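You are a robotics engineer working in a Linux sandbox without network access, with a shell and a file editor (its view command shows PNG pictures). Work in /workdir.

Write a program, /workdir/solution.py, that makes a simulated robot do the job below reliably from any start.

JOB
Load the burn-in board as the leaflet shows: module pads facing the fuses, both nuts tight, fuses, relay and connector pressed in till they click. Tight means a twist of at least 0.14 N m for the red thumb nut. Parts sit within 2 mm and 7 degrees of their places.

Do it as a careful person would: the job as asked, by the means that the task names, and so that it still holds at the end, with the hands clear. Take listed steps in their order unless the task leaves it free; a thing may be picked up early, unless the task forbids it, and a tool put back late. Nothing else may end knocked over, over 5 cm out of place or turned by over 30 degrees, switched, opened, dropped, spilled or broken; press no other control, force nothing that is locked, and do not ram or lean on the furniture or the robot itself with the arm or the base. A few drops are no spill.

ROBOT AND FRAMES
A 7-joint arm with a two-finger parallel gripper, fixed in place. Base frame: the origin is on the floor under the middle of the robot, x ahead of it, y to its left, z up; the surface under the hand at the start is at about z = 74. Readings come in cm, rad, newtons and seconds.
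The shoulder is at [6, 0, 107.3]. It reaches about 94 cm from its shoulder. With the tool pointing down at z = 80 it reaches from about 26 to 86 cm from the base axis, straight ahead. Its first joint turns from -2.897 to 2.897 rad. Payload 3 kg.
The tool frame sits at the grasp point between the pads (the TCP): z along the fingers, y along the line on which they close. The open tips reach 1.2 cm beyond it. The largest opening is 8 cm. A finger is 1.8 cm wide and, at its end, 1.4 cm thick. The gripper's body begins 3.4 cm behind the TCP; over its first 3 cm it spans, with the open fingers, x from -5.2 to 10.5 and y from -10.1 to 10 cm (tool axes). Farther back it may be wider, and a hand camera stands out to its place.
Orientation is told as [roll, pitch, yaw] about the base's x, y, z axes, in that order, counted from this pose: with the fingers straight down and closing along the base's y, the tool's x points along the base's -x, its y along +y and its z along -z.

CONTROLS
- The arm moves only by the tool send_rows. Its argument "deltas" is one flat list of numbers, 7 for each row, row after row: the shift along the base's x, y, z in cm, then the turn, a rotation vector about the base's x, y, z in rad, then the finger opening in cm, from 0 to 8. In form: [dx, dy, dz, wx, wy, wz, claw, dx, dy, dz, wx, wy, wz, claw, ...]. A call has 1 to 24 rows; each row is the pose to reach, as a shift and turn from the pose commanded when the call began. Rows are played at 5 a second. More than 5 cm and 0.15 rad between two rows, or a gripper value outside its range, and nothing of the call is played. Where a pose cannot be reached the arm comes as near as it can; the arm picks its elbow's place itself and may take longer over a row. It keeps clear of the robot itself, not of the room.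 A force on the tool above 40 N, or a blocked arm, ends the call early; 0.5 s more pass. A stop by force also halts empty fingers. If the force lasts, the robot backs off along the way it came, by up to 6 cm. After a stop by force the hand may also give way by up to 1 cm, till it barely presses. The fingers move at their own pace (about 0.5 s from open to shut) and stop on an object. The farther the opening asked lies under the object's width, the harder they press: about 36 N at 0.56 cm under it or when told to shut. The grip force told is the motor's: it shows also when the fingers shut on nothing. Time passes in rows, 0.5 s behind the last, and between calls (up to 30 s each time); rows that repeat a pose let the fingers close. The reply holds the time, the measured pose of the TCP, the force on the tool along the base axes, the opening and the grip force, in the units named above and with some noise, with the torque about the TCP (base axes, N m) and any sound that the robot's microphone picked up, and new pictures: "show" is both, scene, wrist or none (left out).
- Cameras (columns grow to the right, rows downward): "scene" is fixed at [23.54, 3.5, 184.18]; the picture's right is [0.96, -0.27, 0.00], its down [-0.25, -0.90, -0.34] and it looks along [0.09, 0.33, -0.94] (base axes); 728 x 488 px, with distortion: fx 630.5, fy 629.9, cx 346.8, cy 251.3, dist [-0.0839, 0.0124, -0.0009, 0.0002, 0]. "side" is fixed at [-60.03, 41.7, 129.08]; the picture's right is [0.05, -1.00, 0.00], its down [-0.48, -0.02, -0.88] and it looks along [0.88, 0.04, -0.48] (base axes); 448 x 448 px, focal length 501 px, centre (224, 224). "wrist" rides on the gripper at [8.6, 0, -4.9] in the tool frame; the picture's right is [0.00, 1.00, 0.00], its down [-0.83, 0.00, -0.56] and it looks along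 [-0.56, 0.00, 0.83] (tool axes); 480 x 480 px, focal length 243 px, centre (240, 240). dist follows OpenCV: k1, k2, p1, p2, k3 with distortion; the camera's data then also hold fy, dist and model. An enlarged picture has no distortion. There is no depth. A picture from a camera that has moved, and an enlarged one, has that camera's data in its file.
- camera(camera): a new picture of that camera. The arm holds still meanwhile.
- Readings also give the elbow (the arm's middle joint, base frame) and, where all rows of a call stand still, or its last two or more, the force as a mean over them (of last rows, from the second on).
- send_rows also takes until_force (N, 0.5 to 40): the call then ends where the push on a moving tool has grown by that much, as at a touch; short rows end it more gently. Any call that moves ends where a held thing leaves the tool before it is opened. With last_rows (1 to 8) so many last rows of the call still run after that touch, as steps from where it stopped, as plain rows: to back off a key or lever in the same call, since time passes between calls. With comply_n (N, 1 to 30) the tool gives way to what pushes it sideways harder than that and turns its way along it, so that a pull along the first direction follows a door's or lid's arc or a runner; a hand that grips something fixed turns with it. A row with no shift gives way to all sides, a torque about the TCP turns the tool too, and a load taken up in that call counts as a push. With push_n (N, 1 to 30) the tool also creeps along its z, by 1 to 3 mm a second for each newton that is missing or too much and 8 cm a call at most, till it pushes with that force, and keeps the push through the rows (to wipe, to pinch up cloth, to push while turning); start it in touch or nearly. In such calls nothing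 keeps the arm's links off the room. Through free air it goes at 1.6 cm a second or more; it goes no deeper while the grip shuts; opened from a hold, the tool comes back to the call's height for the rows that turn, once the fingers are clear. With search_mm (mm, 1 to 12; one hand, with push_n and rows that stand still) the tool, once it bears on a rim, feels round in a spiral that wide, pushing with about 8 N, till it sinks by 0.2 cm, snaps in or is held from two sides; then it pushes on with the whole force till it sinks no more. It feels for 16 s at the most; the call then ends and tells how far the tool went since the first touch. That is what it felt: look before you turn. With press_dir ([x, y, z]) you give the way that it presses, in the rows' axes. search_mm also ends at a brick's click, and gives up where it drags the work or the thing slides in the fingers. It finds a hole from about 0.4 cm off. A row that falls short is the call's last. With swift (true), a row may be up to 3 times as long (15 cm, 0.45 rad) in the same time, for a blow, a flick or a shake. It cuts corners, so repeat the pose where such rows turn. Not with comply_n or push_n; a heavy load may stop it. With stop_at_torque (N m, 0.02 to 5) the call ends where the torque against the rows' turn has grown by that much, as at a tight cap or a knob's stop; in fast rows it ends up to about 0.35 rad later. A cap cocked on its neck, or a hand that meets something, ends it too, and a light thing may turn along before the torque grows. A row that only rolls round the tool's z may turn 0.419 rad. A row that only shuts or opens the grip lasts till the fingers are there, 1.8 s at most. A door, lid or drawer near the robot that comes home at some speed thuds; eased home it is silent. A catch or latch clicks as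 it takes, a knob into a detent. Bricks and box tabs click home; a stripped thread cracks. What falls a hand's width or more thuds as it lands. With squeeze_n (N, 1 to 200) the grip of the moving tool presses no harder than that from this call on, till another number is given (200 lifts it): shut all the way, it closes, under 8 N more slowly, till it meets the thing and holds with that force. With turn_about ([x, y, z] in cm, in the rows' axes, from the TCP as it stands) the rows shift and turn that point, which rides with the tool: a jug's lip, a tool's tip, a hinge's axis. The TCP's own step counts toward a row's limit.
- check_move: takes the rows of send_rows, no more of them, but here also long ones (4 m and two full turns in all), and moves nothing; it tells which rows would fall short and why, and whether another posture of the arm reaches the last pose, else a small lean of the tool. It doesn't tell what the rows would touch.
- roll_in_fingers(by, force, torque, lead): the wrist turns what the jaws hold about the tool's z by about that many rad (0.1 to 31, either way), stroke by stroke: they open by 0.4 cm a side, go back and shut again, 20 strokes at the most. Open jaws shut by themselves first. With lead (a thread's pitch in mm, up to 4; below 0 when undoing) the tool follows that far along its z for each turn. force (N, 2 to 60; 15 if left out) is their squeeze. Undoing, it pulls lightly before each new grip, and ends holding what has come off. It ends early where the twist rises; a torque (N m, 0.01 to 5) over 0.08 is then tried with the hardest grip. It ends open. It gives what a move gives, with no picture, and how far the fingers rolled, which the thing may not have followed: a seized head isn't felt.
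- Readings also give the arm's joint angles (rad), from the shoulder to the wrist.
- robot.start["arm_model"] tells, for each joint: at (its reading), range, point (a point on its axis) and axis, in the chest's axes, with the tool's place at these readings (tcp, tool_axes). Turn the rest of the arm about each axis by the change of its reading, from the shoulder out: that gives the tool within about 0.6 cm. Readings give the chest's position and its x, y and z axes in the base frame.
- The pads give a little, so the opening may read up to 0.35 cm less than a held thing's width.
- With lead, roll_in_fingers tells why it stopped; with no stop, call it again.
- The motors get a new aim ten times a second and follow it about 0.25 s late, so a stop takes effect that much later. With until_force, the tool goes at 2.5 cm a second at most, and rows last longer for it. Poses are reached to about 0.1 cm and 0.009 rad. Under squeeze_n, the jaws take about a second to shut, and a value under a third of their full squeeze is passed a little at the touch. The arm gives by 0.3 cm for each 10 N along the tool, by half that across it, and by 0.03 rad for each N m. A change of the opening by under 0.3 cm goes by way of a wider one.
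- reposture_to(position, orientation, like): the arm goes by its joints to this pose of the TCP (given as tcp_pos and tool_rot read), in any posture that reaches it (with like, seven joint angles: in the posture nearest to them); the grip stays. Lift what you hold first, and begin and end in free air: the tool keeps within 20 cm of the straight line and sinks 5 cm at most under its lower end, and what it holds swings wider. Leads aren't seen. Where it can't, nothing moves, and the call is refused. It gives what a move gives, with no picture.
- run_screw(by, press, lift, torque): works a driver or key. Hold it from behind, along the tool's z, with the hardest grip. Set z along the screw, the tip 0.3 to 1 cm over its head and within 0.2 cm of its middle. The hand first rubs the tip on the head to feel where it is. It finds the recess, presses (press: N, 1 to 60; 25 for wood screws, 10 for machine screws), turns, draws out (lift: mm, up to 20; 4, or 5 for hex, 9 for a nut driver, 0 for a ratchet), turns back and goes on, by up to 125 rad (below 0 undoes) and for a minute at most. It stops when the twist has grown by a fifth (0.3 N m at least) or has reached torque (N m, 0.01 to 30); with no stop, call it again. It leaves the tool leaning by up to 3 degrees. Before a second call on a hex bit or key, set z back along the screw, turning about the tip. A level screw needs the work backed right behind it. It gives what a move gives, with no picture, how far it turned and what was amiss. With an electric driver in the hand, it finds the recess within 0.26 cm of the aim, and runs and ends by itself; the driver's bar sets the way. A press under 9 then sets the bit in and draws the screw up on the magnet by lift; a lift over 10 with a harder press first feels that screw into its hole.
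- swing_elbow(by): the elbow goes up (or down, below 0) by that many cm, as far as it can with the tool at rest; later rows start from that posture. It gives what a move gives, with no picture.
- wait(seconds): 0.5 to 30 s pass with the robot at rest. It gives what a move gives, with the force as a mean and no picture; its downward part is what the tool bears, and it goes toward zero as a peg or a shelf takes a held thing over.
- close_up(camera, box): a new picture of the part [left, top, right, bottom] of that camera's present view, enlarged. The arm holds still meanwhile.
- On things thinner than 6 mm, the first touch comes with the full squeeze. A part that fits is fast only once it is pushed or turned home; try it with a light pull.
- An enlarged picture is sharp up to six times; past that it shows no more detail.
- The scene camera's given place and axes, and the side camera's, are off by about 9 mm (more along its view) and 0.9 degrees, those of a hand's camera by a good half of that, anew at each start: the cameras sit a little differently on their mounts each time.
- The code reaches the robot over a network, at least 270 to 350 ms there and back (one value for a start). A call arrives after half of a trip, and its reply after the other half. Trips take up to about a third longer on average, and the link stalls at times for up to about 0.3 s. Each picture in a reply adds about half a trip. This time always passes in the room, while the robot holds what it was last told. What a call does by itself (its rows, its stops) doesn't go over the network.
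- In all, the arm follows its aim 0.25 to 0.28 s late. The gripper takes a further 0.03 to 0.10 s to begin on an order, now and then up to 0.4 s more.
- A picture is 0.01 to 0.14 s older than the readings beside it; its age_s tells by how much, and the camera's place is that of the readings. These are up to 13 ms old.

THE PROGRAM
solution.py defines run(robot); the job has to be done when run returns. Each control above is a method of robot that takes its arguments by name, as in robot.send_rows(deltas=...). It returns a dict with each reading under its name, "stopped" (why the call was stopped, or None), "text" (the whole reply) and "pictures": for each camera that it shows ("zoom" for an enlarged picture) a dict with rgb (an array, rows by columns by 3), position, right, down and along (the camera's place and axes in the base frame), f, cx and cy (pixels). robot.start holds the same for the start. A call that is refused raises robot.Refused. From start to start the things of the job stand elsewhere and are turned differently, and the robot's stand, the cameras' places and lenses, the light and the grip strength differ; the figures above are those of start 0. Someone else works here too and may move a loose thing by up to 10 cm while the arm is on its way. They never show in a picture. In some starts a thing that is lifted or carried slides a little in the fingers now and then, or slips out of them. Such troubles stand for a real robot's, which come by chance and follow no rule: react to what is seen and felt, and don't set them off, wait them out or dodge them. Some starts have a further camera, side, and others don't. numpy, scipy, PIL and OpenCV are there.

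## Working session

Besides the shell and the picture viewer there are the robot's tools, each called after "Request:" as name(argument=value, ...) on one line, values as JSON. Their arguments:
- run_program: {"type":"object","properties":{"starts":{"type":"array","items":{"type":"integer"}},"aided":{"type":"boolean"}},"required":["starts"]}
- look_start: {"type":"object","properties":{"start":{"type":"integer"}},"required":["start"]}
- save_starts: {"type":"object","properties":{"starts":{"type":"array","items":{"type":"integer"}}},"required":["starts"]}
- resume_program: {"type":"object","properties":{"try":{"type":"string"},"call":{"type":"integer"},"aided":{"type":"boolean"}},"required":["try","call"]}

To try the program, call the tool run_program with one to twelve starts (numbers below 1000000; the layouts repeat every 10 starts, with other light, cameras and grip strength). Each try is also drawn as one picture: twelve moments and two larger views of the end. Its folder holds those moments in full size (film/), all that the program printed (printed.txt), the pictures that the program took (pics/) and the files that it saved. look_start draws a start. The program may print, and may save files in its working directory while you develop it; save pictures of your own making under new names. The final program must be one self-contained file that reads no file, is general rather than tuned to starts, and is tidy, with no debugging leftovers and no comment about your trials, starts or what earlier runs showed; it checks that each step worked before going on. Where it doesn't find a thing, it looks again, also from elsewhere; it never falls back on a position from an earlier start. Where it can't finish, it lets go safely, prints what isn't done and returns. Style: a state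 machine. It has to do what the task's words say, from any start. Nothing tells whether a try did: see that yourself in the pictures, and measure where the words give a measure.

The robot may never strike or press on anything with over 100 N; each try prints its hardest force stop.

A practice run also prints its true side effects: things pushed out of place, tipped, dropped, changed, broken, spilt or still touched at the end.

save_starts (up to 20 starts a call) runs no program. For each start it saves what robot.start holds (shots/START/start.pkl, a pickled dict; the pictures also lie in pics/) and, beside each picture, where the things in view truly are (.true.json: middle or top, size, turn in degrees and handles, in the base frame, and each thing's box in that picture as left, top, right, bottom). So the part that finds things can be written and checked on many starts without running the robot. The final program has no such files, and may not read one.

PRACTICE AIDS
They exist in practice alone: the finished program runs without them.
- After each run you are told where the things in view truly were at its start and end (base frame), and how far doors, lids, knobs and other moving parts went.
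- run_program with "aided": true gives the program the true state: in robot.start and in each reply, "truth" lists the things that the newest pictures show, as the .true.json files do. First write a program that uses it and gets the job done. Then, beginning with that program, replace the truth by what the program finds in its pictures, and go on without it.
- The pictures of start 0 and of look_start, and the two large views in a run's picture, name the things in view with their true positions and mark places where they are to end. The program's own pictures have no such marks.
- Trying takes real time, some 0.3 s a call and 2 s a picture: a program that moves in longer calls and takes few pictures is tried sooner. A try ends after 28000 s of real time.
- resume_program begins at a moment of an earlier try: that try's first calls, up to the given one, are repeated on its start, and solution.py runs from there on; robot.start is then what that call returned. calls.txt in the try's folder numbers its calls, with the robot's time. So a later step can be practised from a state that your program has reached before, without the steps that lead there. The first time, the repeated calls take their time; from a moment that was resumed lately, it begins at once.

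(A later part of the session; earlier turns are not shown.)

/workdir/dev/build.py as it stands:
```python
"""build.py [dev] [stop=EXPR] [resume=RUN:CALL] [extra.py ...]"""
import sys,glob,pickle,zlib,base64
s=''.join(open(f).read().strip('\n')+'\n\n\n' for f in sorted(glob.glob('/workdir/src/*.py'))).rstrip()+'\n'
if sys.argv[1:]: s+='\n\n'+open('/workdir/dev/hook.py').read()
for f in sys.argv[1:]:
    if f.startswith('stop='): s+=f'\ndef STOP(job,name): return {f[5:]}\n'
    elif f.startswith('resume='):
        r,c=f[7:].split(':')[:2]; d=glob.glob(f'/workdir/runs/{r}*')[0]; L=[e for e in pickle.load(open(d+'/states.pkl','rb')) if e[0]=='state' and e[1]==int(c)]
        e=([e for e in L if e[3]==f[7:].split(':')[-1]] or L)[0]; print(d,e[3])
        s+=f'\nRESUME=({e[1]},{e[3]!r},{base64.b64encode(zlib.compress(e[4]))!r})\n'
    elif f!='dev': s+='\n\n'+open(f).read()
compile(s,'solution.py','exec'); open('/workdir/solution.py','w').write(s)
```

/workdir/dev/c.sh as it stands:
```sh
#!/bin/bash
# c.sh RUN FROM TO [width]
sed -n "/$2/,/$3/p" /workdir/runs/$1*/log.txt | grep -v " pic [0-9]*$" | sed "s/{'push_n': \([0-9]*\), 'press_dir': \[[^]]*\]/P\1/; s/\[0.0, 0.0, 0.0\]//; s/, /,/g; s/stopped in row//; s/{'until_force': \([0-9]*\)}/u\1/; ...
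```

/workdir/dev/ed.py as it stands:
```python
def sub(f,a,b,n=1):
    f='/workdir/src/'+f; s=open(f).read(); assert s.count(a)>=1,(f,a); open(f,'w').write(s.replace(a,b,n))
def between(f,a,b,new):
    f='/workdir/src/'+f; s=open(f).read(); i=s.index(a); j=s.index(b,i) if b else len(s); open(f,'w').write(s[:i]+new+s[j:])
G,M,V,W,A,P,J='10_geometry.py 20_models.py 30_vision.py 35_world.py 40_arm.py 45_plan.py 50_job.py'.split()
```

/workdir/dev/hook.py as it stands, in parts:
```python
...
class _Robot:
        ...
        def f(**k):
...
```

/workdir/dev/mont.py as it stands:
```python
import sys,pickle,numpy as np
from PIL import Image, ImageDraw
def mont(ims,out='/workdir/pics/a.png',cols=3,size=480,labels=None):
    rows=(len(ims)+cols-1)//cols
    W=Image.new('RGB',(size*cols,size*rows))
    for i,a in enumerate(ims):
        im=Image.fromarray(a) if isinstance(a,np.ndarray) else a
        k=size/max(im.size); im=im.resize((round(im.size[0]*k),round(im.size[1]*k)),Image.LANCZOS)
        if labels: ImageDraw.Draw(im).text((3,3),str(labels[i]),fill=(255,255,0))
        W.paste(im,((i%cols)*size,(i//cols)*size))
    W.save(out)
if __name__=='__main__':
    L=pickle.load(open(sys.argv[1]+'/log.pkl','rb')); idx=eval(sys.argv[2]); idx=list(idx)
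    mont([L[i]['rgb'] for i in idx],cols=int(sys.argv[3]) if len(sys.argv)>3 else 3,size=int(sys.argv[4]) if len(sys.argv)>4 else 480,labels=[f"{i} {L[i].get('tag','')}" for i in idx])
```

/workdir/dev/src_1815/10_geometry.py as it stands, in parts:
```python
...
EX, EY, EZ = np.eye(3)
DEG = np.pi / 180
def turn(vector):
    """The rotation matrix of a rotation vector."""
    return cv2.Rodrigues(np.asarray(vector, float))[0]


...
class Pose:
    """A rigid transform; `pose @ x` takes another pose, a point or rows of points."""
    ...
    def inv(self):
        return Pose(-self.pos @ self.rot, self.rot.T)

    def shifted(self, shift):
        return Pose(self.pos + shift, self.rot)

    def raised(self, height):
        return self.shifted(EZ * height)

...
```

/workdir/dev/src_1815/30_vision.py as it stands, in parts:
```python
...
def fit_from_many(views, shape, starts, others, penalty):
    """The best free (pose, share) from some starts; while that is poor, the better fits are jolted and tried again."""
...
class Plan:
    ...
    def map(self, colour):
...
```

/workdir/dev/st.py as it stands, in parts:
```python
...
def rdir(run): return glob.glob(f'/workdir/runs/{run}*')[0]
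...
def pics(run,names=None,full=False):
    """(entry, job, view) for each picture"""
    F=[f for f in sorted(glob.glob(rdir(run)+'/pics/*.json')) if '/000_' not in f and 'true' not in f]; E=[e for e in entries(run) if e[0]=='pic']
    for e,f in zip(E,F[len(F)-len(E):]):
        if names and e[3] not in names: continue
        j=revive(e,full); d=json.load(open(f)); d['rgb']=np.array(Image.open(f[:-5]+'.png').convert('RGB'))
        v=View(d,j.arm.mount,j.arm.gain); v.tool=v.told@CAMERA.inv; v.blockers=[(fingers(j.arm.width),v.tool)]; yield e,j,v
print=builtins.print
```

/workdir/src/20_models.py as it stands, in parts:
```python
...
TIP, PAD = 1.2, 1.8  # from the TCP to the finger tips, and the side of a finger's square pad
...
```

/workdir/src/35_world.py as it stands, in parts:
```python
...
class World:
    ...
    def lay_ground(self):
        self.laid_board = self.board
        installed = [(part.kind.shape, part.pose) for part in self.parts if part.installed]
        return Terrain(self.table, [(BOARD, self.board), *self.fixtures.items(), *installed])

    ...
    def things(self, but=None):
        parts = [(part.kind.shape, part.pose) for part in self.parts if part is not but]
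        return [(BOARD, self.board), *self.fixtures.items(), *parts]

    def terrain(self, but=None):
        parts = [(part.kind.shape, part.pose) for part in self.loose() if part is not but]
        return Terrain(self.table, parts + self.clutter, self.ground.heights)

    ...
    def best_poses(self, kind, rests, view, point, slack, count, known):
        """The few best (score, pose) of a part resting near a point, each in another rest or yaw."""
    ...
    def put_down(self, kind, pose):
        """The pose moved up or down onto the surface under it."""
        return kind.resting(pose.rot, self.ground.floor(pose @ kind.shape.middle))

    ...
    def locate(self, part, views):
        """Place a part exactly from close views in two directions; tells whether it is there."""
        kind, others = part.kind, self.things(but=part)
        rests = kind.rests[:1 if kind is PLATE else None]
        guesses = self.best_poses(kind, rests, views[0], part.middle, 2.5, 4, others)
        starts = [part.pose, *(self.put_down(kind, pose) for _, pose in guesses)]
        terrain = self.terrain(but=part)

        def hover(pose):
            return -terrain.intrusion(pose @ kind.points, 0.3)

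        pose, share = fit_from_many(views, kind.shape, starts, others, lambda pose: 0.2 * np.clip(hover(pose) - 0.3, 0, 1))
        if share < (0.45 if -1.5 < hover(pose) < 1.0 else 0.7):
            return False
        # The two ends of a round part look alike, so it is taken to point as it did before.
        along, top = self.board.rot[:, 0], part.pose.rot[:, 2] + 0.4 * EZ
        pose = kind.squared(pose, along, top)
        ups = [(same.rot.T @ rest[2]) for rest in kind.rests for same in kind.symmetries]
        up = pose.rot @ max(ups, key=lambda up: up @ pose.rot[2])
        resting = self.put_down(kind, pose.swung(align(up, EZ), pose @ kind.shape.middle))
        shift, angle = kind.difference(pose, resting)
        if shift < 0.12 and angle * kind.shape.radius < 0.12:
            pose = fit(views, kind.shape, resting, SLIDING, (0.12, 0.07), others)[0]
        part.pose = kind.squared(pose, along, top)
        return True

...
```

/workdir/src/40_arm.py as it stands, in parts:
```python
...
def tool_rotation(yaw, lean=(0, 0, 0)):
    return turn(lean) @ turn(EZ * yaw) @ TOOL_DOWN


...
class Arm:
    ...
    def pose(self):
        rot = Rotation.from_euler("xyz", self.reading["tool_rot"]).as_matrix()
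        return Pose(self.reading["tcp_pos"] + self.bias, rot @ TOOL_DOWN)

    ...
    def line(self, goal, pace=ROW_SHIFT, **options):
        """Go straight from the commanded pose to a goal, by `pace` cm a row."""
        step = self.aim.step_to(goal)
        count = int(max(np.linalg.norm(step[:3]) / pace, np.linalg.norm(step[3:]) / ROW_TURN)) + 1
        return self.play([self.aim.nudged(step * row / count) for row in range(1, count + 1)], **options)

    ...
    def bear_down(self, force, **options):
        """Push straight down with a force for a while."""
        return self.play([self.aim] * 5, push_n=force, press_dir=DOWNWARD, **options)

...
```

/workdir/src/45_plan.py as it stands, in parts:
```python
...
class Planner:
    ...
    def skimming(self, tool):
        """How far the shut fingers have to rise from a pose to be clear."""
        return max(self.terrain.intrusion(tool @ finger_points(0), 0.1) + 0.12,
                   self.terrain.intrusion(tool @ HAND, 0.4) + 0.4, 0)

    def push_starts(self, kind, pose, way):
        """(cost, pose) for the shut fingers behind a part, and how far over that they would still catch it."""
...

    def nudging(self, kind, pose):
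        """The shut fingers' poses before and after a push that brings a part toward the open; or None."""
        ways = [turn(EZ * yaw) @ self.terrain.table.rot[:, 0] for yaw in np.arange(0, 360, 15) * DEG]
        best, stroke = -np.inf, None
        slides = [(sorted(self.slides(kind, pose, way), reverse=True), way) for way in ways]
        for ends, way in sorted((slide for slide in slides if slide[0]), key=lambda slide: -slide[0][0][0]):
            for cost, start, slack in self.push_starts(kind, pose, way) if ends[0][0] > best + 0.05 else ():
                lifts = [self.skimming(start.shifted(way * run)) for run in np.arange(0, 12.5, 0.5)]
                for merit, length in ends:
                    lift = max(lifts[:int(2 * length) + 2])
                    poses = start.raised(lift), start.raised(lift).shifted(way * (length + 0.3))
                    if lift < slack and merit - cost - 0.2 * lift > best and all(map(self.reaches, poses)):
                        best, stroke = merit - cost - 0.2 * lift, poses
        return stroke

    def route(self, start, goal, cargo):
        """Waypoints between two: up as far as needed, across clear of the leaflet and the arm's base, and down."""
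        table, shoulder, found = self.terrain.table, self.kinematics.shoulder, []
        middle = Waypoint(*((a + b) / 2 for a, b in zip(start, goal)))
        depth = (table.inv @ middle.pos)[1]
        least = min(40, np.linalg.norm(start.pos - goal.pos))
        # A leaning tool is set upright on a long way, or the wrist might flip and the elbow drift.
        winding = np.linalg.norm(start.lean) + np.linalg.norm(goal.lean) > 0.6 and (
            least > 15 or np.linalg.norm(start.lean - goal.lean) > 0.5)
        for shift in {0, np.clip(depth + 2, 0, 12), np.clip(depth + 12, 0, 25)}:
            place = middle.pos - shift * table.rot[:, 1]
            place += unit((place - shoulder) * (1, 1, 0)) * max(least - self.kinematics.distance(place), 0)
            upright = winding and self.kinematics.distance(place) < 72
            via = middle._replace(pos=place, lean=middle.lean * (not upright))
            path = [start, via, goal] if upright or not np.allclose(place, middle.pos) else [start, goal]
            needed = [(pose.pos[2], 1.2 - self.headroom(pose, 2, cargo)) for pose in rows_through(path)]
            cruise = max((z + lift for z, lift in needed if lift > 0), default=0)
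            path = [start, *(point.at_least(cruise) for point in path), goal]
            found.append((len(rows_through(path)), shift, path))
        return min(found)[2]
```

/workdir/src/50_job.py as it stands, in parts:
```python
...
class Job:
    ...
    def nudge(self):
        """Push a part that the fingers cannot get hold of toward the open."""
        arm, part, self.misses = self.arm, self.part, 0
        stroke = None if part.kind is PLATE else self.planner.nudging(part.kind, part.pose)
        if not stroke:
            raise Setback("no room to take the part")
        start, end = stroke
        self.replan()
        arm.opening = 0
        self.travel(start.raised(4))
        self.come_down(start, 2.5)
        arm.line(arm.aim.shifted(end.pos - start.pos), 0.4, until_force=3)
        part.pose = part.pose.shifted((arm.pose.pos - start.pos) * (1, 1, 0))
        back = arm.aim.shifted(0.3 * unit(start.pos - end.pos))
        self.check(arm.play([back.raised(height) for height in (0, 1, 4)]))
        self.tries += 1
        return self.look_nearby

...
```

```bash
cd /workdir; for d in runs/045* runs/047* runs/050*; do echo -n "$(basename $d):$(grep -c -E '^   > .*(in place|clicked home)' $d/log.txt) "; done; echo; cd dev; export PYTHONPATH=$PYTHONPATH:.; python3 t70.py 050_start130:700:712 050_start130:781:786; cat t76.py; sed -n '/^HOLDER_ROW/p;/^FUSE_HOLDERS/p;/^RELAY_HOLDER/p;/^PLATE_EDGE/p;/^PLATE_FOOT/p' ../src/20_models.py; sed -n '/^BOARD = /,/^COVERED/p' ../src/20_models.py | cut -c1-140; grep -n "^def holder" -A12 ../src/20_models.py
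```

```text
045_start110:20 045_start111:20 045_start112:20 045_start113:20 045_start114:20 045_start115:20 045_start116:20 045_start117:20 045_start119:20 045_start603:20 045_start605:20 045_start608:20 047_start120:20 047_start121:20 047_start122:7 047_start123:20 047_start124:20 047_start125:9 047_start126:20 047_start127:5 047_start129:20 047_start618:14 050_start130:19 050_start131:20 050_start132:20 050_start133:20 050_start134:20 050_start135:20 050_start136:20 050_start137:18 050_start139:20 050_start628:20 
from st import *
import time
ims=[]
for a in sys.argv[1:]:
    run,c=a.split(':'); c=int(c)
    L=[(e,j,v) for e,j,v in pics(run,['inspect'],False) if c<=e[1]<=c+5][:2]
    j=L[-1][1]; j.world.ground=j.world.lay_ground(); views=[v for _,_,v in L]; p=j.part; B=j.world.board
    print(a,p.kind.name,j.world.locate(p,views),(B.inv@p.middle).round(2),'tilt',round(tilt(p.pose.rot)/DEG),'axes',(B.rot.T@p.pose.rot).T.round(2).tolist()); t=time.time()
    ims+=[crop(v,[(p.kind.shape,p.pose)],p.middle,p.kind.shape.radius+2,380) for v in views]
    m=j.plan(p,True)
    if m: print('  move',j.onward.__name__,round(m.cost,2),[round(angle_between((q@m.grasp).rot[:,2],-EZ)/DEG) for q in (p.pose,m.target)],round(m.hold.width,2),round(m.hold.cover(m.grasp)*m.hold.area,2),round(time.time()-t,1))
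    t=time.time(); s=j.planner.nudging(p.kind,p.pose)
    print('  nudge',s and [(B.inv@q@(0,0,TIP)).round(2) for q in s],s and round(heading((B.inv@s[0]).rot[:,0])/DEG),round(time.time()-t,1))
ims+=[ims[0]*0]*(-len(ims)%4)
cv2.imwrite('/workdir/pics/a.png',np.vstack([np.hstack(ims[i:i+4]) for i in range(0,len(ims),4)])[...,::-1])
FUSE_HOLDERS = {"purple": -9.8, "orange": -5.8, "red": -1.8}
RELAY_HOLDER, LOOP_HOLDER, HOLDER_ROW = 3.6, 9.2, -5.6
PLATE_FOOT, PLATE_TOP, STUD_TOP = 3.77, 4.27, 5.48
PLATE_EDGE = np.array([-3.15, -1.1, PLATE_FOOT])
BOARD = Shape(
    box("", 0, 0, 26.8, 17.2, -BOARD_HEIGHT, -0.25),
    box("board", 0, 0, 26.18, 16.57, -0.25, 0),
    *[box("cream", x, y, 4.1, 2.92, 0, 0.69) for x, y in SOCKETS],
    *[box("black", x, HOLDER_ROW, 2.2, 0.88, 0, 0.87) for x in FUSE_HOLDERS.values()],
    box("black", RELAY_HOLDER, HOLDER_ROW, 2.65, 2.06, 0, 0.8),
    box("board", LOOP_HOLDER, HOLDER_ROW, 3.0, 1.28, 0, 0.9),
    *[rod("", x, y, 1.1, 0, 0.5) for x, y in STUDS],
    *[rod("", x, y, 0.6, 0.5, STUD_TOP) for x, y in STUDS])


def frame(colour, x, y, size_x, size_y, wall, low, high):
    """Four walls round a rectangle of the given outer size."""
    return [*(box(colour, x + side * (size_x - wall) / 2, y, wall, size_y, low, high) for side in (-1, 1)),
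            *(box(colour, x, y + side * (size_y - wall) / 2, size_x, wall, low, high) for side in (-1, 1))]


def tray(size_x, *fittings):
    return Shape(box("", 0, 0, size_x, 26, 0, 0.5), *frame("", 0, 0, size_x, 26, 0.4, 0.5, 1.0), LABEL, *fittings)


LABEL = box("yellow", 0, -11.9, 6.2, 1.0, 0.5, 0.51)
LEFT_TRAY = tray(
    19.6,
    *[wall for x in (-5.8, 0, 5.8) for y in (4.0, 9.2) for wall in frame("black", x, y, 4, 2.8, 0.18, 0.5, 0.78)],
    *[rod("black", x, y, 0.96, 0.5, 1.0) for x in (-5.8, 0, 5.8) for y in (-2.2, -7.6)])
RIGHT_TRAY = tray(
    26.2,
    *[box("black", x, -2.2, 2.14, 0.82, 0.5, 1.33) for x in (-9.2, -4.2, 0.8)],
    box("black", 7.2, -2.2, 2.5, 1.9, 0.5, 1.37), box("black", 7.2, -8, 3.1, 1.4, 0.5, 1.38),
    *[rod("black", x, -8, 0.48, 0.5, 1.0) for x in (-8, -1.6)],
    *[box("black", x, 7.7, 0.78, 6.55, 0.5, 1.4) for x in (-7, 7)])
LEAFLET = Shape(box("cream", 0, 15, 42, 30, -0.3, 0))
LEAFLET_FOOT = Shape(box("cream", 0, 1.5, 42, 3, -0.3, 0))

# What stands round the board, the piece of it to look for, and about where to begin looking.
FIXTURES = [(LEFT_TRAY, LEFT_TRAY, Pose((-25.5, -1.5, -BOARD_HEIGHT))),
            (RIGHT_TRAY, RIGHT_TRAY, Pose((29, -1.5, -BOARD_HEIGHT))),
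            (LEAFLET, LEAFLET_FOOT, Pose((2, 17, 0.55 - BOARD_HEIGHT), turn(EX * 60.3 * DEG)))]


class Hold:
    """A block of a part that the pads can bear on, closing along one of its axes, at some cost.

    With `axes` of its own it is a mere strip: down the side of a cylinder, or from corner to corner.
    `give` is how far the fingers may close beyond its width, `lift` how far over its centre the pads go.
    A corner or a blade gets a soft `squeeze`, since it would dig into the pads.
    """

    def __init__(self, axis, centre, size, cost=0.0, axes=None, give=0.45, lift=0.0, squeeze=FULL_SQUEEZE):
        self.strip = axes is not None
        axes = axes.T if self.strip else np.eye(3)
        self.axis, self.across, self.centre, self.width = axes[axis], axes[axis - 1], centre, size[axis]
        self.cost, self.give, self.aim, self.squeeze = cost, give, centre + EZ * lift, squeeze
        steps = [[0] if index == axis else np.linspace(-0.46, 0.46, 12) for index in range(3)]
        self.face = centre + np.stack(np.meshgrid(*steps), -1).reshape(-1, 3) * size @ axes
        self.area = np.prod(size) / self.width

    def cover(self, tool):
        """The share of its face that lies between the pads, for a tool pose in the part's frame."""
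        local = tool.inv @ self.face
        return np.mean((np.abs(local[:, 0]) < PAD / 2) & (np.abs(local[:, 2] - TIP + PAD / 2) < PAD / 2))


class Kind:
    """A kind of part: how it looks, how it can lie and how it can be held.

    `cues` are the colours that give it away, `downs` its directions that can point down when it
    rests (the usual one first), `symmetry` how often in a turn it looks the same, `max_lean` the
    most that the hand may lean when it sets the part in, `contrast` how well it usually stands out,
    `clearance` the room to leave under the finger tips, `sway` how far it may lean when it is let go.
    `spare_holds` serve only to bring it to a better place.  A `reversible` part may go in either way up.
    """

    def __init__(self, name, count, shape, cues, downs, holds, symmetry,
                 max_lean=20, contrast=0.8, clearance=0.2, sway=20, spare_holds=(), reversible=False):
        self.name, self.count, self.shape, self.cues = name, count, shape, cues
        self.holds, self.spare_holds = tuple(holds), tuple(spare_holds)
        self.max_lean, self.contrast, self.clearance, self.sway = max_lean * DEG, contrast, clearance, sway * DEG
        self.round = shape.round
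        self.spins = [Pose(rot=turn(EZ * 2 * np.pi * step / symmetry)) for step in range(symmetry)]
        self.flip = Pose(2 * shape.middle, turn(EX * np.pi))
        self.symmetries = self.spins + [spin @ self.flip for spin in self.spins if reversible]
        self.points = shape.surface(0.5)
        self.rests = [align(np.array(down, float), -EZ) if down[2] < 1 else self.flip.rot for down in downs]

    def resting(self, rot, point):
        """The pose, turned as rot, that rests on a point with its middle over it."""
        middle = rot @ self.shape.middle
        return Pose(point - np.r_[middle[:2], (self.shape.points @ rot[2]).min()], rot)

    def swayed(self, pose, rot):
        """A resting pose tipped over by a rotation, so that it still touches the same surface."""
        point = np.r_[(pose @ self.shape.middle)[:2], (pose @ self.shape.points)[:, 2].min()]
        return self.resting(rot @ pose.rot, point)

    def yaws(self, rest, step):
        """The yaws that make a difference to the part in a rest."""
        upright = abs(rest[2, 2]) > 0.99
        span = 2 * np.pi / len(self.spins) if upright else np.pi if self.round else 2 * np.pi
        return [0.0] if upright and self.round else np.arange(0, span - 0.01, step)

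    def squared(self, pose, along, up=EZ):
        """A round part's pose with its z toward `up` and its x level, and `along` if the part stands on end."""
        if not self.round:
            return pose
        axis = pose.rot[:, 2] * np.copysign(1, pose.rot[:, 2] @ up)
        level = unit(np.cross(EZ, axis) if abs(axis[2]) < 0.98 else along - axis * (axis @ along))
        rot = np.c_[level, np.cross(axis, level), axis]
        return Pose(pose @ self.shape.middle - rot @ self.shape.middle, rot)

    def rough_holds(self, pose):
        """Level holds from corner to corner: good enough to lift the part out of a tight spot."""
        holds, points = [], self.shape.surface(0.15)
        for yaw in np.arange(0, 180, 15) * DEG:
            axes = pose.rot.T @ turn(EZ * yaw)
            local = points @ axes
            ends = [local[side * local[:, 0] > (side * local[:, 0]).max() - 0.1] for side in (-1, 1)]
            askew = np.abs(ends[1].mean(0) - ends[0].mean(0))[1:]
            if askew.max() < 1.1:
                lower = min((end[:, 2] for end in ends), key=np.mean)
                centre = axes @ np.r_[(ends[0].mean(0) + ends[1].mean(0))[:2] / 2, lower.mean()]
                size = np.array([np.ptp(local[:, 0]), askew[0] + 0.1, np.ptp(lower) + 0.05])
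                holds.append(Hold(0, centre, size, 2.3 + askew.sum(), axes, give=size[0] / 2, squeeze=SOFT_GRIP))
        return tuple(holds)

    def difference(self, a, b):
        """How far two poses lie apart, in cm and rad, for all that can be seen of the part."""
        shift = np.linalg.norm(a @ self.shape.middle - b @ self.shape.middle)
        if self.round:
            return shift, float(np.arccos(min(abs(a.rot[:, 2] @ b.rot[:, 2]), 1)))
        return shift, min(np.linalg.norm((a @ same).step_to(b)[3:]) for same in self.symmetries)


def block(low, high, size_x, size_y, cost_x=0.0, cost_y=0.0):
    """The holds across a block; a cost of None leaves one out."""
    centre, size = EZ * (low + high) / 2, np.array([size_x, size_y, high - low])
    return [Hold(axis, centre, size, cost) for axis, cost in enumerate((cost_x, cost_y)) if cost is not None]


def barrel(low, high, diameter, x=0.0, step=30, **options):
    """The holds across a cylinder."""
    centre, size = np.array([x, 0, (low + high) / 2]), np.array([diameter, 0.5, high - low])
    return [Hold(0, centre, size, axes=turn(EZ * yaw), **options) for yaw in np.arange(0, 180, step) * DEG]


def end_to_end(length, size_x, size_y, **options):
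    """The hold between a part's foot and its top."""
    return Hold(2, EZ * length / 2, np.array([size_x, size_y, length]), 2.0, **options)


ANY_FACE = [-EZ, EY, EX, EZ]


def fuse(colour):
    shape = Shape(box("metal", 0, 0, 1.43, 0.2, 0, 0.64), box(colour, 0, 0, 1.89, 0.46, 0.64, 1.88))
    return Kind(f"{colour} fuse", 1, shape, [colour], [EY, EX, EZ], block(0.64, 1.88, 1.89, 0.46), 2,
                contrast=0.6, clearance=0.06, sway=35, spare_holds=[end_to_end(1.88, 1.43, 0.4, squeeze=SOFT_GRIP)])


MODULE = Kind("module", 6, Shape(
    box("dark green", 0, 0, 3.39, 2.17, 0, 0.29), box("white", 0, 0, 3.26, 2.03, 0.29, 1.15),
    box("dark green", -1.055, -0.49, 0.97, 0.83, 1.15, 1.19), box("dark", 1.43, 0.29, 0.35, 0.78, 1.15, 1.29),
    rod("dark", LENS, 0, 1.6, 1.15, 1.43), rod("metal", LENS, 0, 1.6, 1.43, 1.65),
    rod("dark", LENS, 0, 1.48, 1.65, 1.71), rod("dark", LENS, 0, 1.0, 1.71, 2.61)),
    ["dark", "dark green"],
    [-EZ, (0, 1, 0.08), (0, -1, 0.08), (1, 0, 0.08), (-1, 0, 0.08), (-0.7, 0, 0.7), (0.88, 0, 0.48)],
    block(0.29, 1.15, 3.26, 2.03, cost_x=0.6), 1, max_lean=30, contrast=0.3, clearance=0.15,
    spare_holds=barrel(1.75, 2.6, 1.0, LENS, 15, cost=3.0, lift=0.85))
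HOOD = Kind("hood", 6, Shape(rod("black", 0, 0, 1.5, 0, 1.78)),
            ["black"], [-EZ, EY], barrel(0, 1.78, 1.5), 12,
            contrast=0.64, spare_holds=[end_to_end(1.78, 1.1, 1.1)], reversible=True)
PLATE = Kind("plate", 1, Shape(
    box("blue", 0, 0, 24, 7.8, 0, 0.5), box("black", 0, 0, 8.9, 1.28, 0.5, 2.15),
    *[rod("black", x, y, 0.76, 0.49, 0.501) for x in (-6.2, 0, 6.2) for y in (-2.6, 2.6)],
    *[rod("black", x, 0, 0.68, 0.49, 0.501) for x in (-10.8, 10.8)]),
    ["blue"], [-EZ], block(1.5, 2.15, 8.9, 1.28, cost_x=None), 2, contrast=0.6)
NUT = Kind("nut", 2, Shape(rod("red", 0, 0, 2.21, 0.075, 1.35), rod("red", 0, 0, 2.06, 0, 1.425),
                           rod("metal", 0, 0, 0.67, -0.001, 1.426)),
           ["red"], [-EZ, EY, EZ], barrel(0, 1.4, 2.2), 12, spare_holds=[end_to_end(1.42, 1.6, 1.6)])
FUSES = {colour: fuse(colour) for colour in FUSE_HOLDERS}
RELAY = Kind("relay", 1, Shape(box("black", 0, 0, 1.55, 1.05, 0, 0.73), box("yellow", 0, 0, 2.54, 1.92, 0.73, 3.19)),
             ["yellow"], ANY_FACE, block(0.73, 3.19, 2.54, 1.92), 2, sway=6)
CONNECTOR = Kind("connector", 1, Shape(box("green", 0, 0, 2.36, 0.63, 0, 0.85),
                                       box("green", 0, 0, 2.96, 1.33, 0.85, 2.6),
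                                       *[rod("metal", x, 0, 0.32, 2.6, 2.601) for x in (-1, -0.5, 0, 0.5, 1)]),
                 ["green"], ANY_FACE, block(0.85, 2.6, 2.96, 1.33), 2, sway=3)
KINDS = [PLATE, MODULE, HOOD, NUT, *FUSES.values(), RELAY, CONNECTOR]
COVERED_BOARD = Shape(*BOARD.pieces, *[
```

View /workdir/pics/a.png

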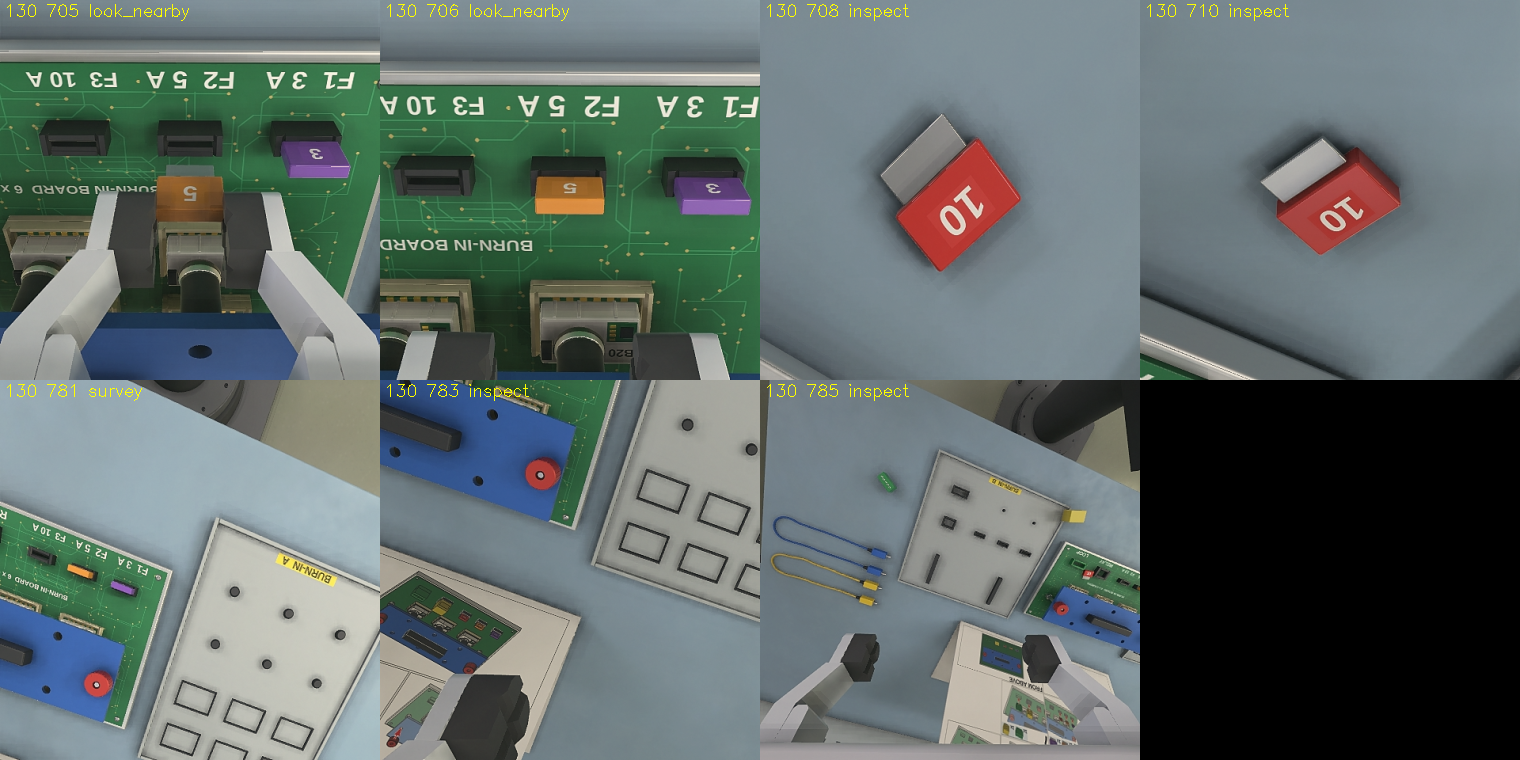

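```bash
cd /workdir/dev; export PYTHONPATH=$PYTHONPATH:.; ls ../runs/050_start130/pics/*.png | wc -l; ls ../runs/050_start130/pics/*.png | tail -2; sed -i 's/zip(E,F\[len(F)-len(E):\])/zip(E,F[max(len(F)-len(E),0):])/' st.py; python3 t76.py 050_start130:706 050_start130:736
```

```text
251
../runs/050_start130/pics/988_zoom.png
../runs/050_start130/pics/990_zoom.png
050_start130:706 red fuse False [ 5.89 -4.25  0.23] tilt 90 axes [[-0.98, -0.19, 0.0], [0.0, -0.0, -1.0], [0.19, -0.98, 0.0]]
  nudge None None 0.5
050_start130:736 red fuse False [ 5.84 -4.23  0.23] tilt 90 axes [[-0.99, -0.15, 0.0], [0.0, -0.0, -1.0], [0.15, -0.99, 0.0]]
  nudge None None 0.4
```

```bash
cd /workdir/dev; export PYTHONPATH=$PYTHONPATH:.; python3 - <<'E'
s=open('st.py').read()
s=s.replace("sorted(glob.glob(rdir(run)+'/pics/*.json'))","sorted(glob.glob(rdir(run)+'/pics/*.json'),key=lambda f:int(f.split('/')[-1].split('_')[0]))")
open('st.py','w').write(s)
E
python3 t76.py 050_start130:706 050_start130:736 050_start130:781 050_start131:703; cd ..; dev/c.sh 050_start130 "== nudge @740" "== inspect @749" | cut -c1-170
```

```text
050_start130:706 red fuse True [ 5.91 -4.25  0.23] tilt 90 axes [[-0.98, -0.18, 0.0], [0.0, -0.0, -1.0], [0.18, -0.98, 0.0]]
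  nudge None None 0.4
050_start130:736 red fuse True [ 5.86 -4.22  0.23] tilt 90 axes [[-0.98, -0.18, -0.0], [-0.0, 0.0, -1.0], [0.18, -0.98, -0.0]]
  nudge [array([ 3.18, -3.61,  0.12]), array([ 4.98, -3.62,  0.12])] 90 0.4
050_start130:781 red fuse True [ 5.97 -4.84  0.08] tilt 76 axes [[0.98, 0.18, -0.0], [-0.04, 0.23, -0.97], [-0.18, 0.96, 0.24]]
  nudge None None 0.5
050_start131:703 red fuse True [ 16.09 -15.51  -1.31] tilt 90 axes [[-0.99, 0.14, 0.05], [-0.05, 0.01, -1.0], [-0.14, -0.99, -0.0]]
  nudge None None 3.0
== nudge @740 red fuse w1632
 741 t1286 r20 [-2.17,0.5,2.28] yaw 2.5 -> [3.48,-3.95,8.24] F [-0.6,-0.6,0.0] w 0.0 
 742 t1288 r7 [-0.48,0.11,-3.0] yaw 0.5 -> [3.11,-3.62,5.26] F [-0.1,0.8,0.0] w 0.0 
 743 t1290 r2 [0.02,0.0,-1.48] -> [3.19,-3.65,3.72] F [-0.8,-0.3,-0.2] w 0.0 
 744 t1292 r5 [0.0,0.0,-2.1] u4 -> [3.06,-3.75,1.94] F [-0.9,-0.1,1.0] w 0.0 5: TOUCH 
 SETBACK the fingers came down on something
 > red fuse: the fingers came down on something
== recover @744 red fuse w1648
 745 t1294 r6 [0.0,0.0,4.0] u10 -> [3.09,-3.67,5.77] F [0.4,-0.1,-0.7] w 0.0 
== look_nearby @745 red fuse w1650
 746 t1299 r20 [2.55,-0.43,20.06] yaw -2.7 -> [5.64,-4.08,26.07] F [0.5,-0.8,0.3] w 7.98 
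 747 t1301 r3 [0.25,-0.04,2.01] yaw -0.3 -> [5.97,-4.23,27.93] F [0.1,0.2,0.9] w 7.98 
== choose @749 red fuse w1654
== inspect @749 red fuse w1654
```

View /workdir/pics/a.png

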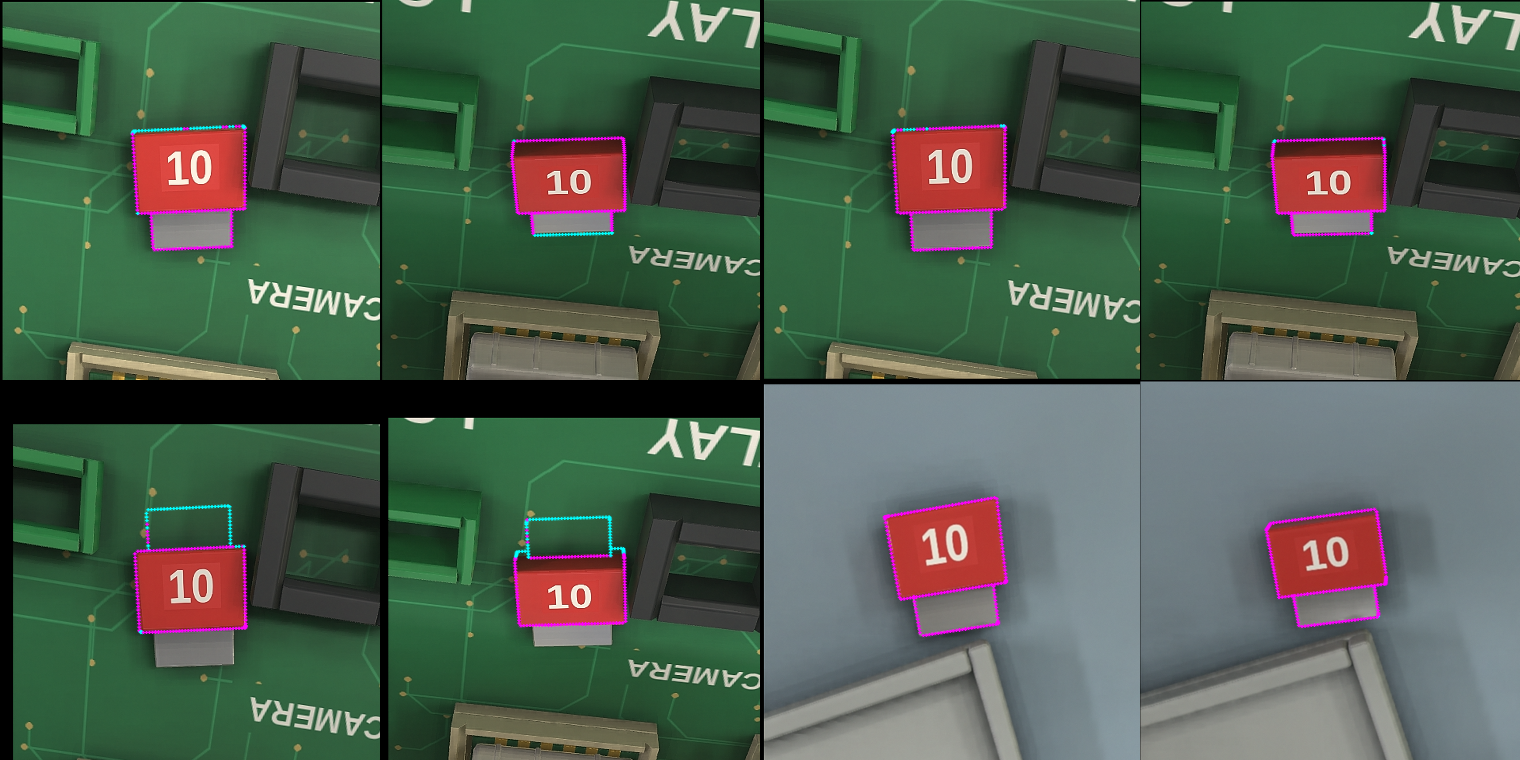

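```bash
cd /workdir/dev; export PYTHONPATH=$PYTHONPATH:.; cp -r ../src src_1905; cat > e5.py <<'E'
from ed import *
sub(W,"guesses = self.best_poses(kind, rests, views[0], part.middle, 2.5, 4, others)","guesses = self.best_poses(kind, rests, views[0], part.middle, 2.5, 6, others)")
sub(W,"if shift < 0.12 and angle * kind.shape.radius < 0.12:","if shift < (0.25 if hover(pose) < 0 else 0.12) and angle * kind.shape.radius < 0.12:")
between(P,"    def nudging(","    def route(",'''    def drag_starts(self, kind, pose):
        """Likewise for the shut fingers on top of a flat part, which they can draw along any way."""
        points = pose @ kind.points
        face = points[points[:, 2] > points[:, 2].max() - 0.08]
        for yaw, x, y in product(np.arange(0, 360, 30) * DEG, *[(0, 0.4, -0.4, 0.8, -0.8)] * 2):
            start = Pose(face.mean(0) + (x, y, TIP), tool_rotation(yaw))
            if np.ptp(points[:, 2]) < 0.7 and not self.skimming(start):
                yield 0.3 + 0.2 * np.hypot(x, y), start, 0.01

    def nudging(self, kind, pose):
        """The shut fingers' poses before and after a stroke that brings a part toward the open; or None."""
        ways = [turn(EZ * yaw) @ self.terrain.table.rot[:, 0] for yaw in np.arange(0, 360, 15) * DEG]
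        best, stroke = -np.inf, None
        slides = [(sorted(self.slides(kind, pose, way), reverse=True), way) for way in ways]
        drags = sorted(self.drag_starts(kind, pose), key=lambda drag: drag[0])[:24]
        for ends, way in sorted((slide for slide in slides if slide[0]), key=lambda slide: -slide[0][0][0]):
            for cost, start, slack in [*self.push_starts(kind, pose, way), *drags] if ends[0][0] > best + 0.05 else ():
                lifts = [self.skimming(start.shifted(way * run)) for run in np.arange(0, 12.5, 0.5)]
                for merit, length in ends:
                    lift = max(lifts[:int(2 * length) + 2])
                    poses = start.raised(lift), start.raised(lift).shifted(way * (length + 0.3))
                    if lift < slack and merit - cost - 0.2 * lift > best and all(map(self.reaches, poses)):
                        best, stroke = merit - cost - 0.2 * lift, poses
        return stroke

''')
sub(J,'''        """Push a part that the fingers cannot get hold of toward the open."""''','''        """Push a part that the fingers cannot get hold of toward the open, or drag it there by its top."""''')
sub(J,'''        arm.line(arm.aim.shifted(end.pos - start.pos), 0.4, until_force=3)
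''','''        on_top = (start @ (EZ * TIP))[2] > (part.pose @ part.kind.points)[:, 2].max() - 0.1
        if on_top:
            arm.bear_down(3)
        arm.line(arm.aim.shifted(end.pos - start.pos), 0.4, until_force=7 if on_top else 3)
''')
E
python3 e5.py; cd ..; python3 dev/build.py dev; cd dev; cat common.py | head -8;  python3 t76.py 050_start130:706 050_start130:736 050_start130:781 050_start131:703 050_start130:862
```

```text
import sys,pickle,glob,numpy as np,cv2
sys.path.insert(0,'/workdir/dev')
from mont import mont
for _f in sorted(glob.glob('/workdir/src/*.py')): exec(compile(open(_f).read(),_f,'exec'),globals())
np.set_printoptions(precision=3,suppress=True,linewidth=160)
def draw(view,things,reach=None,col=(255,0,255)):
    im=np.clip(view.rgb,0,255).astype('u1').copy()
    for shape,pose in things:
050_start130:706 red fuse True [ 5.91 -4.25  0.23] tilt 90 axes [[-0.98, -0.18, 0.0], [0.0, -0.0, -1.0], [0.18, -0.98, 0.0]]
  nudge [array([ 6.54, -4.  ,  0.46]), array([ 8.28, -3.54,  0.46])] 105 0.8
050_start130:736 red fuse True [ 5.86 -4.22  0.23] tilt 90 axes [[-0.98, -0.18, -0.0], [-0.0, 0.0, -1.0], [0.18, -0.98, -0.0]]
  nudge [array([ 3.18, -3.61,  0.12]), array([ 4.98, -3.62,  0.12])] 90 0.9
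050_start130:781 red fuse True [ 5.97 -4.84  0.08] tilt 76 axes [[0.98, 0.18, -0.0], [-0.04, 0.23, -0.97], [-0.18, 0.96, 0.24]]
  nudge None None 0.5
050_start131:703 red fuse True [ 16.08 -15.53  -1.19] tilt 90 axes [[-0.99, 0.15, 0.0], [-0.0, 0.0, -1.0], [-0.15, -0.99, -0.0]]
  move lay_down 1.58 [18, 18] 1.89 0.26 0.6
  nudge None None 4.7
050_start130:862 red fuse True [ 5.95 -4.81  0.02] tilt 75 axes [[0.98, 0.18, -0.01], [-0.06, 0.26, -0.96], [-0.17, 0.95, 0.27]]
  nudge None None 0.5
```

```bash
cd /workdir/dev; export PYTHONPATH=$PYTHONPATH:.; sed -n '/^def fit_from_many/,/^def /p' ../src/30_vision.py | head -30; sed -n '/^def search/,/^def /p' ../src/30_vision.py | head -50; cat > t88.py <<'E'
from st import *
run,c=sys.argv[1].split(':'); c=int(c)
L=[(e,j,v) for e,j,v in pics(run,['inspect'],False) if c<=e[1]<=c+5][:2]
j=L[-1][1]; W=j.world; W.ground=W.lay_ground(); views=[v for _,_,v in L]; p=j.part; B=W.board; k=p.kind; others=W.things(but=p)
print('start',(B.inv@p.middle).round(2),(B.rot.T@p.pose.rot[:,2]).round(2))
for s,g in [(0,p.pose)]+W.best_poses(k,k.rests,views[0],p.middle,2.5,10,others):
    q,sh=fit_from_many(views,k.shape,[W.put_down(k,g)],others,lambda p:0)
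    print(round(s,2),(B.inv@g@k.shape.middle).round(2),(B.rot.T@g.rot[:,2]).round(2),'->',round(sh,2),(B.inv@q@k.shape.middle).round(2),(B.rot.T@q.rot[:,2]).round(2))
E
python3 t88.py 050_start130:781
```

```text
def fit_from_many(views, shape, starts, others, penalty):
    """The best free (pose, share) from some starts; while that is poor, the better fits are jolted and tried again."""
    def refined(start):
        return fit(views, shape, start, FREE, (0.6, 0.4, 0.25, 0.15, 0.1), others)

    def merit(result):
        return result[1] - penalty(result[0])

    fits = sorted(map(refined, starts), key=merit, reverse=True)
    for number, jolt in enumerate(np.random.default_rng(0).normal(size=(24, 6))):
        if fits[0][1] > 0.65:
            break
        rank = number % min(3, len(fits))
        pose = fits[rank][0]
        pose = pose.swung(turn(jolt[3:] * 0.4 / shape.radius), pose @ shape.middle).shifted(jolt[:3] * 0.25)
        fits[rank] = max(fits[rank], refined(pose), key=merit)
        fits.sort(key=merit, reverse=True)
    return fits[0]


class Plan:
    """A picture redrawn as seen from above on a level plane, `half` cm to each side of a point.

    The colours that the `known` things account for are left out of its maps; without `labels`,
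    those of the trays' labels are kept, since a part may stand on one.
    """

    def __init__(self, view, middle, half, density, known=(), labels=True):
        self.eye, self.middle, self.density = view.pose.pos, np.asarray(middle, float), density
        self.radius = int(half * density)
def search(view, shape, guesses, slack, known=()):
    """Slide each guessed pose by up to `slack` cm till its colours match; (score, pose), best first."""
    middle = guesses[0] @ shape.middle
    density = float(np.clip(24 / shape.radius, 3, 14))
    slant = np.linalg.norm(middle - view.pose.pos) / (view.pose.pos[2] - middle[2])
    radius = int((shape.radius * np.clip(slant, 1, 2) * 1.1 + 0.4) * density)
    plan = Plan(view, middle, radius / density + slack, density, known, labels=False)
    size, shifts = cv2.getOptimalDFTSize(2 * plan.radius + 1), 2 * (plan.radius - radius) + 1

    def spectrum(image):
        return cv2.dft(cv2.copyMakeBorder(image.astype(np.float32), 0, size - len(image), 0, size - len(image), 0))

    maps = [spectrum(plan.map(colour)) for colour in shape.colours]
    margin = np.ones((2 * max(2, round(0.22 * density)) + 1,) * 2, np.uint8)
    found = []
    for guess in guesses:
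        labels = plan.paint(shape, guess, radius)
        total, weights = np.zeros((size, size), np.float32), 1e-6
        for number, seen in enumerate(maps, 1):
            inside = (labels == number).astype(np.uint8)
            count = cv2.countNonZero(inside)
            if count >= 8:
                around = cv2.dilate(inside, margin) - inside
                template = (inside / count - around / max(cv2.countNonZero(around), 1)) * count ** 0.5
                total += cv2.mulSpectrums(seen, spectrum(template), 0, conjB=True)
                weights += count ** 0.5
        scores = cv2.idft(total, flags=cv2.DFT_REAL_OUTPUT | cv2.DFT_SCALE)[:shifts, :shifts] / weights
        _, score, _, cell = cv2.minMaxLoc(scores)
        found.append((score, guess.shifted(np.r_[(np.array(cell) + radius - plan.radius) / density, 0])))
    return sorted(found, key=lambda item: -item[0])


Patch = namedtuple("Patch", "middle area size yaw")


def blobs(plan, colour):
start [ 5.79 -4.23  0.23] [ 0.15 -0.99  0.  ]
0 [ 5.79 -4.23  0.23] [ 0.15 -0.99  0.  ] -> 0.87 [ 5.85 -4.25  0.28] [ 0.18 -0.98  0.04]
0.62 [ 5.84 -4.28  0.23] [ 0.26 -0.97  0.  ] -> 0.87 [ 5.85 -4.25  0.28] [ 0.18 -0.98  0.04]
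0.5 [ 5.99 -4.94  0.23] [-0.26  0.97  0.  ] -> 0.88 [ 5.97 -4.84  0.08] [-0.18  0.96  0.24]
0.45 [ 6.5  -4.43  0.94] [ 0.26 -0.97  0.  ] -> 0.78 [ 6.34 -4.11 -0.43] [ 0.21 -0.97 -0.08]
0.42 [ 5.94 -4.28  0.23] [-0.26 -0.97  0.  ] -> 0.87 [ 5.85 -4.25  0.28] [ 0.18 -0.98  0.04]
0.4 [ 5.38 -5.24  0.94] [-0.26  0.97  0.  ] -> 0.38 [ 5.35 -4.98  1.44] [-0.    0.98  0.18]
0.36 [ 5.64 -4.38  0.23] [ 0.7  -0.71  0.  ] -> 0.8 [ 5.84 -4.25  0.27] [ 0.19 -0.98  0.04]
0.36 [ 5.54 -4.38  0.94] [-0.5  -0.86  0.  ] -> 0.47 [ 5.55 -3.68 -0.06] [-0.34 -0.69  0.64]
0.34 [ 6.09 -4.33  0.94] [ 0.7  -0.71  0.  ] -> 0.43 [ 6.01 -4.46  0.35] [ 0.83 -0.52  0.2 ]
0.34 [ 5.79 -4.94  0.23] [0.26 0.97 0.  ] -> 0.89 [ 5.97 -4.84  0.08] [-0.18  0.95  0.24]
0.33 [ 6.39 -5.04  0.94] [0.26 0.97 0.  ] -> 0.94 [ 5.96 -4.84  0.08] [-0.18  0.96  0.24]
```

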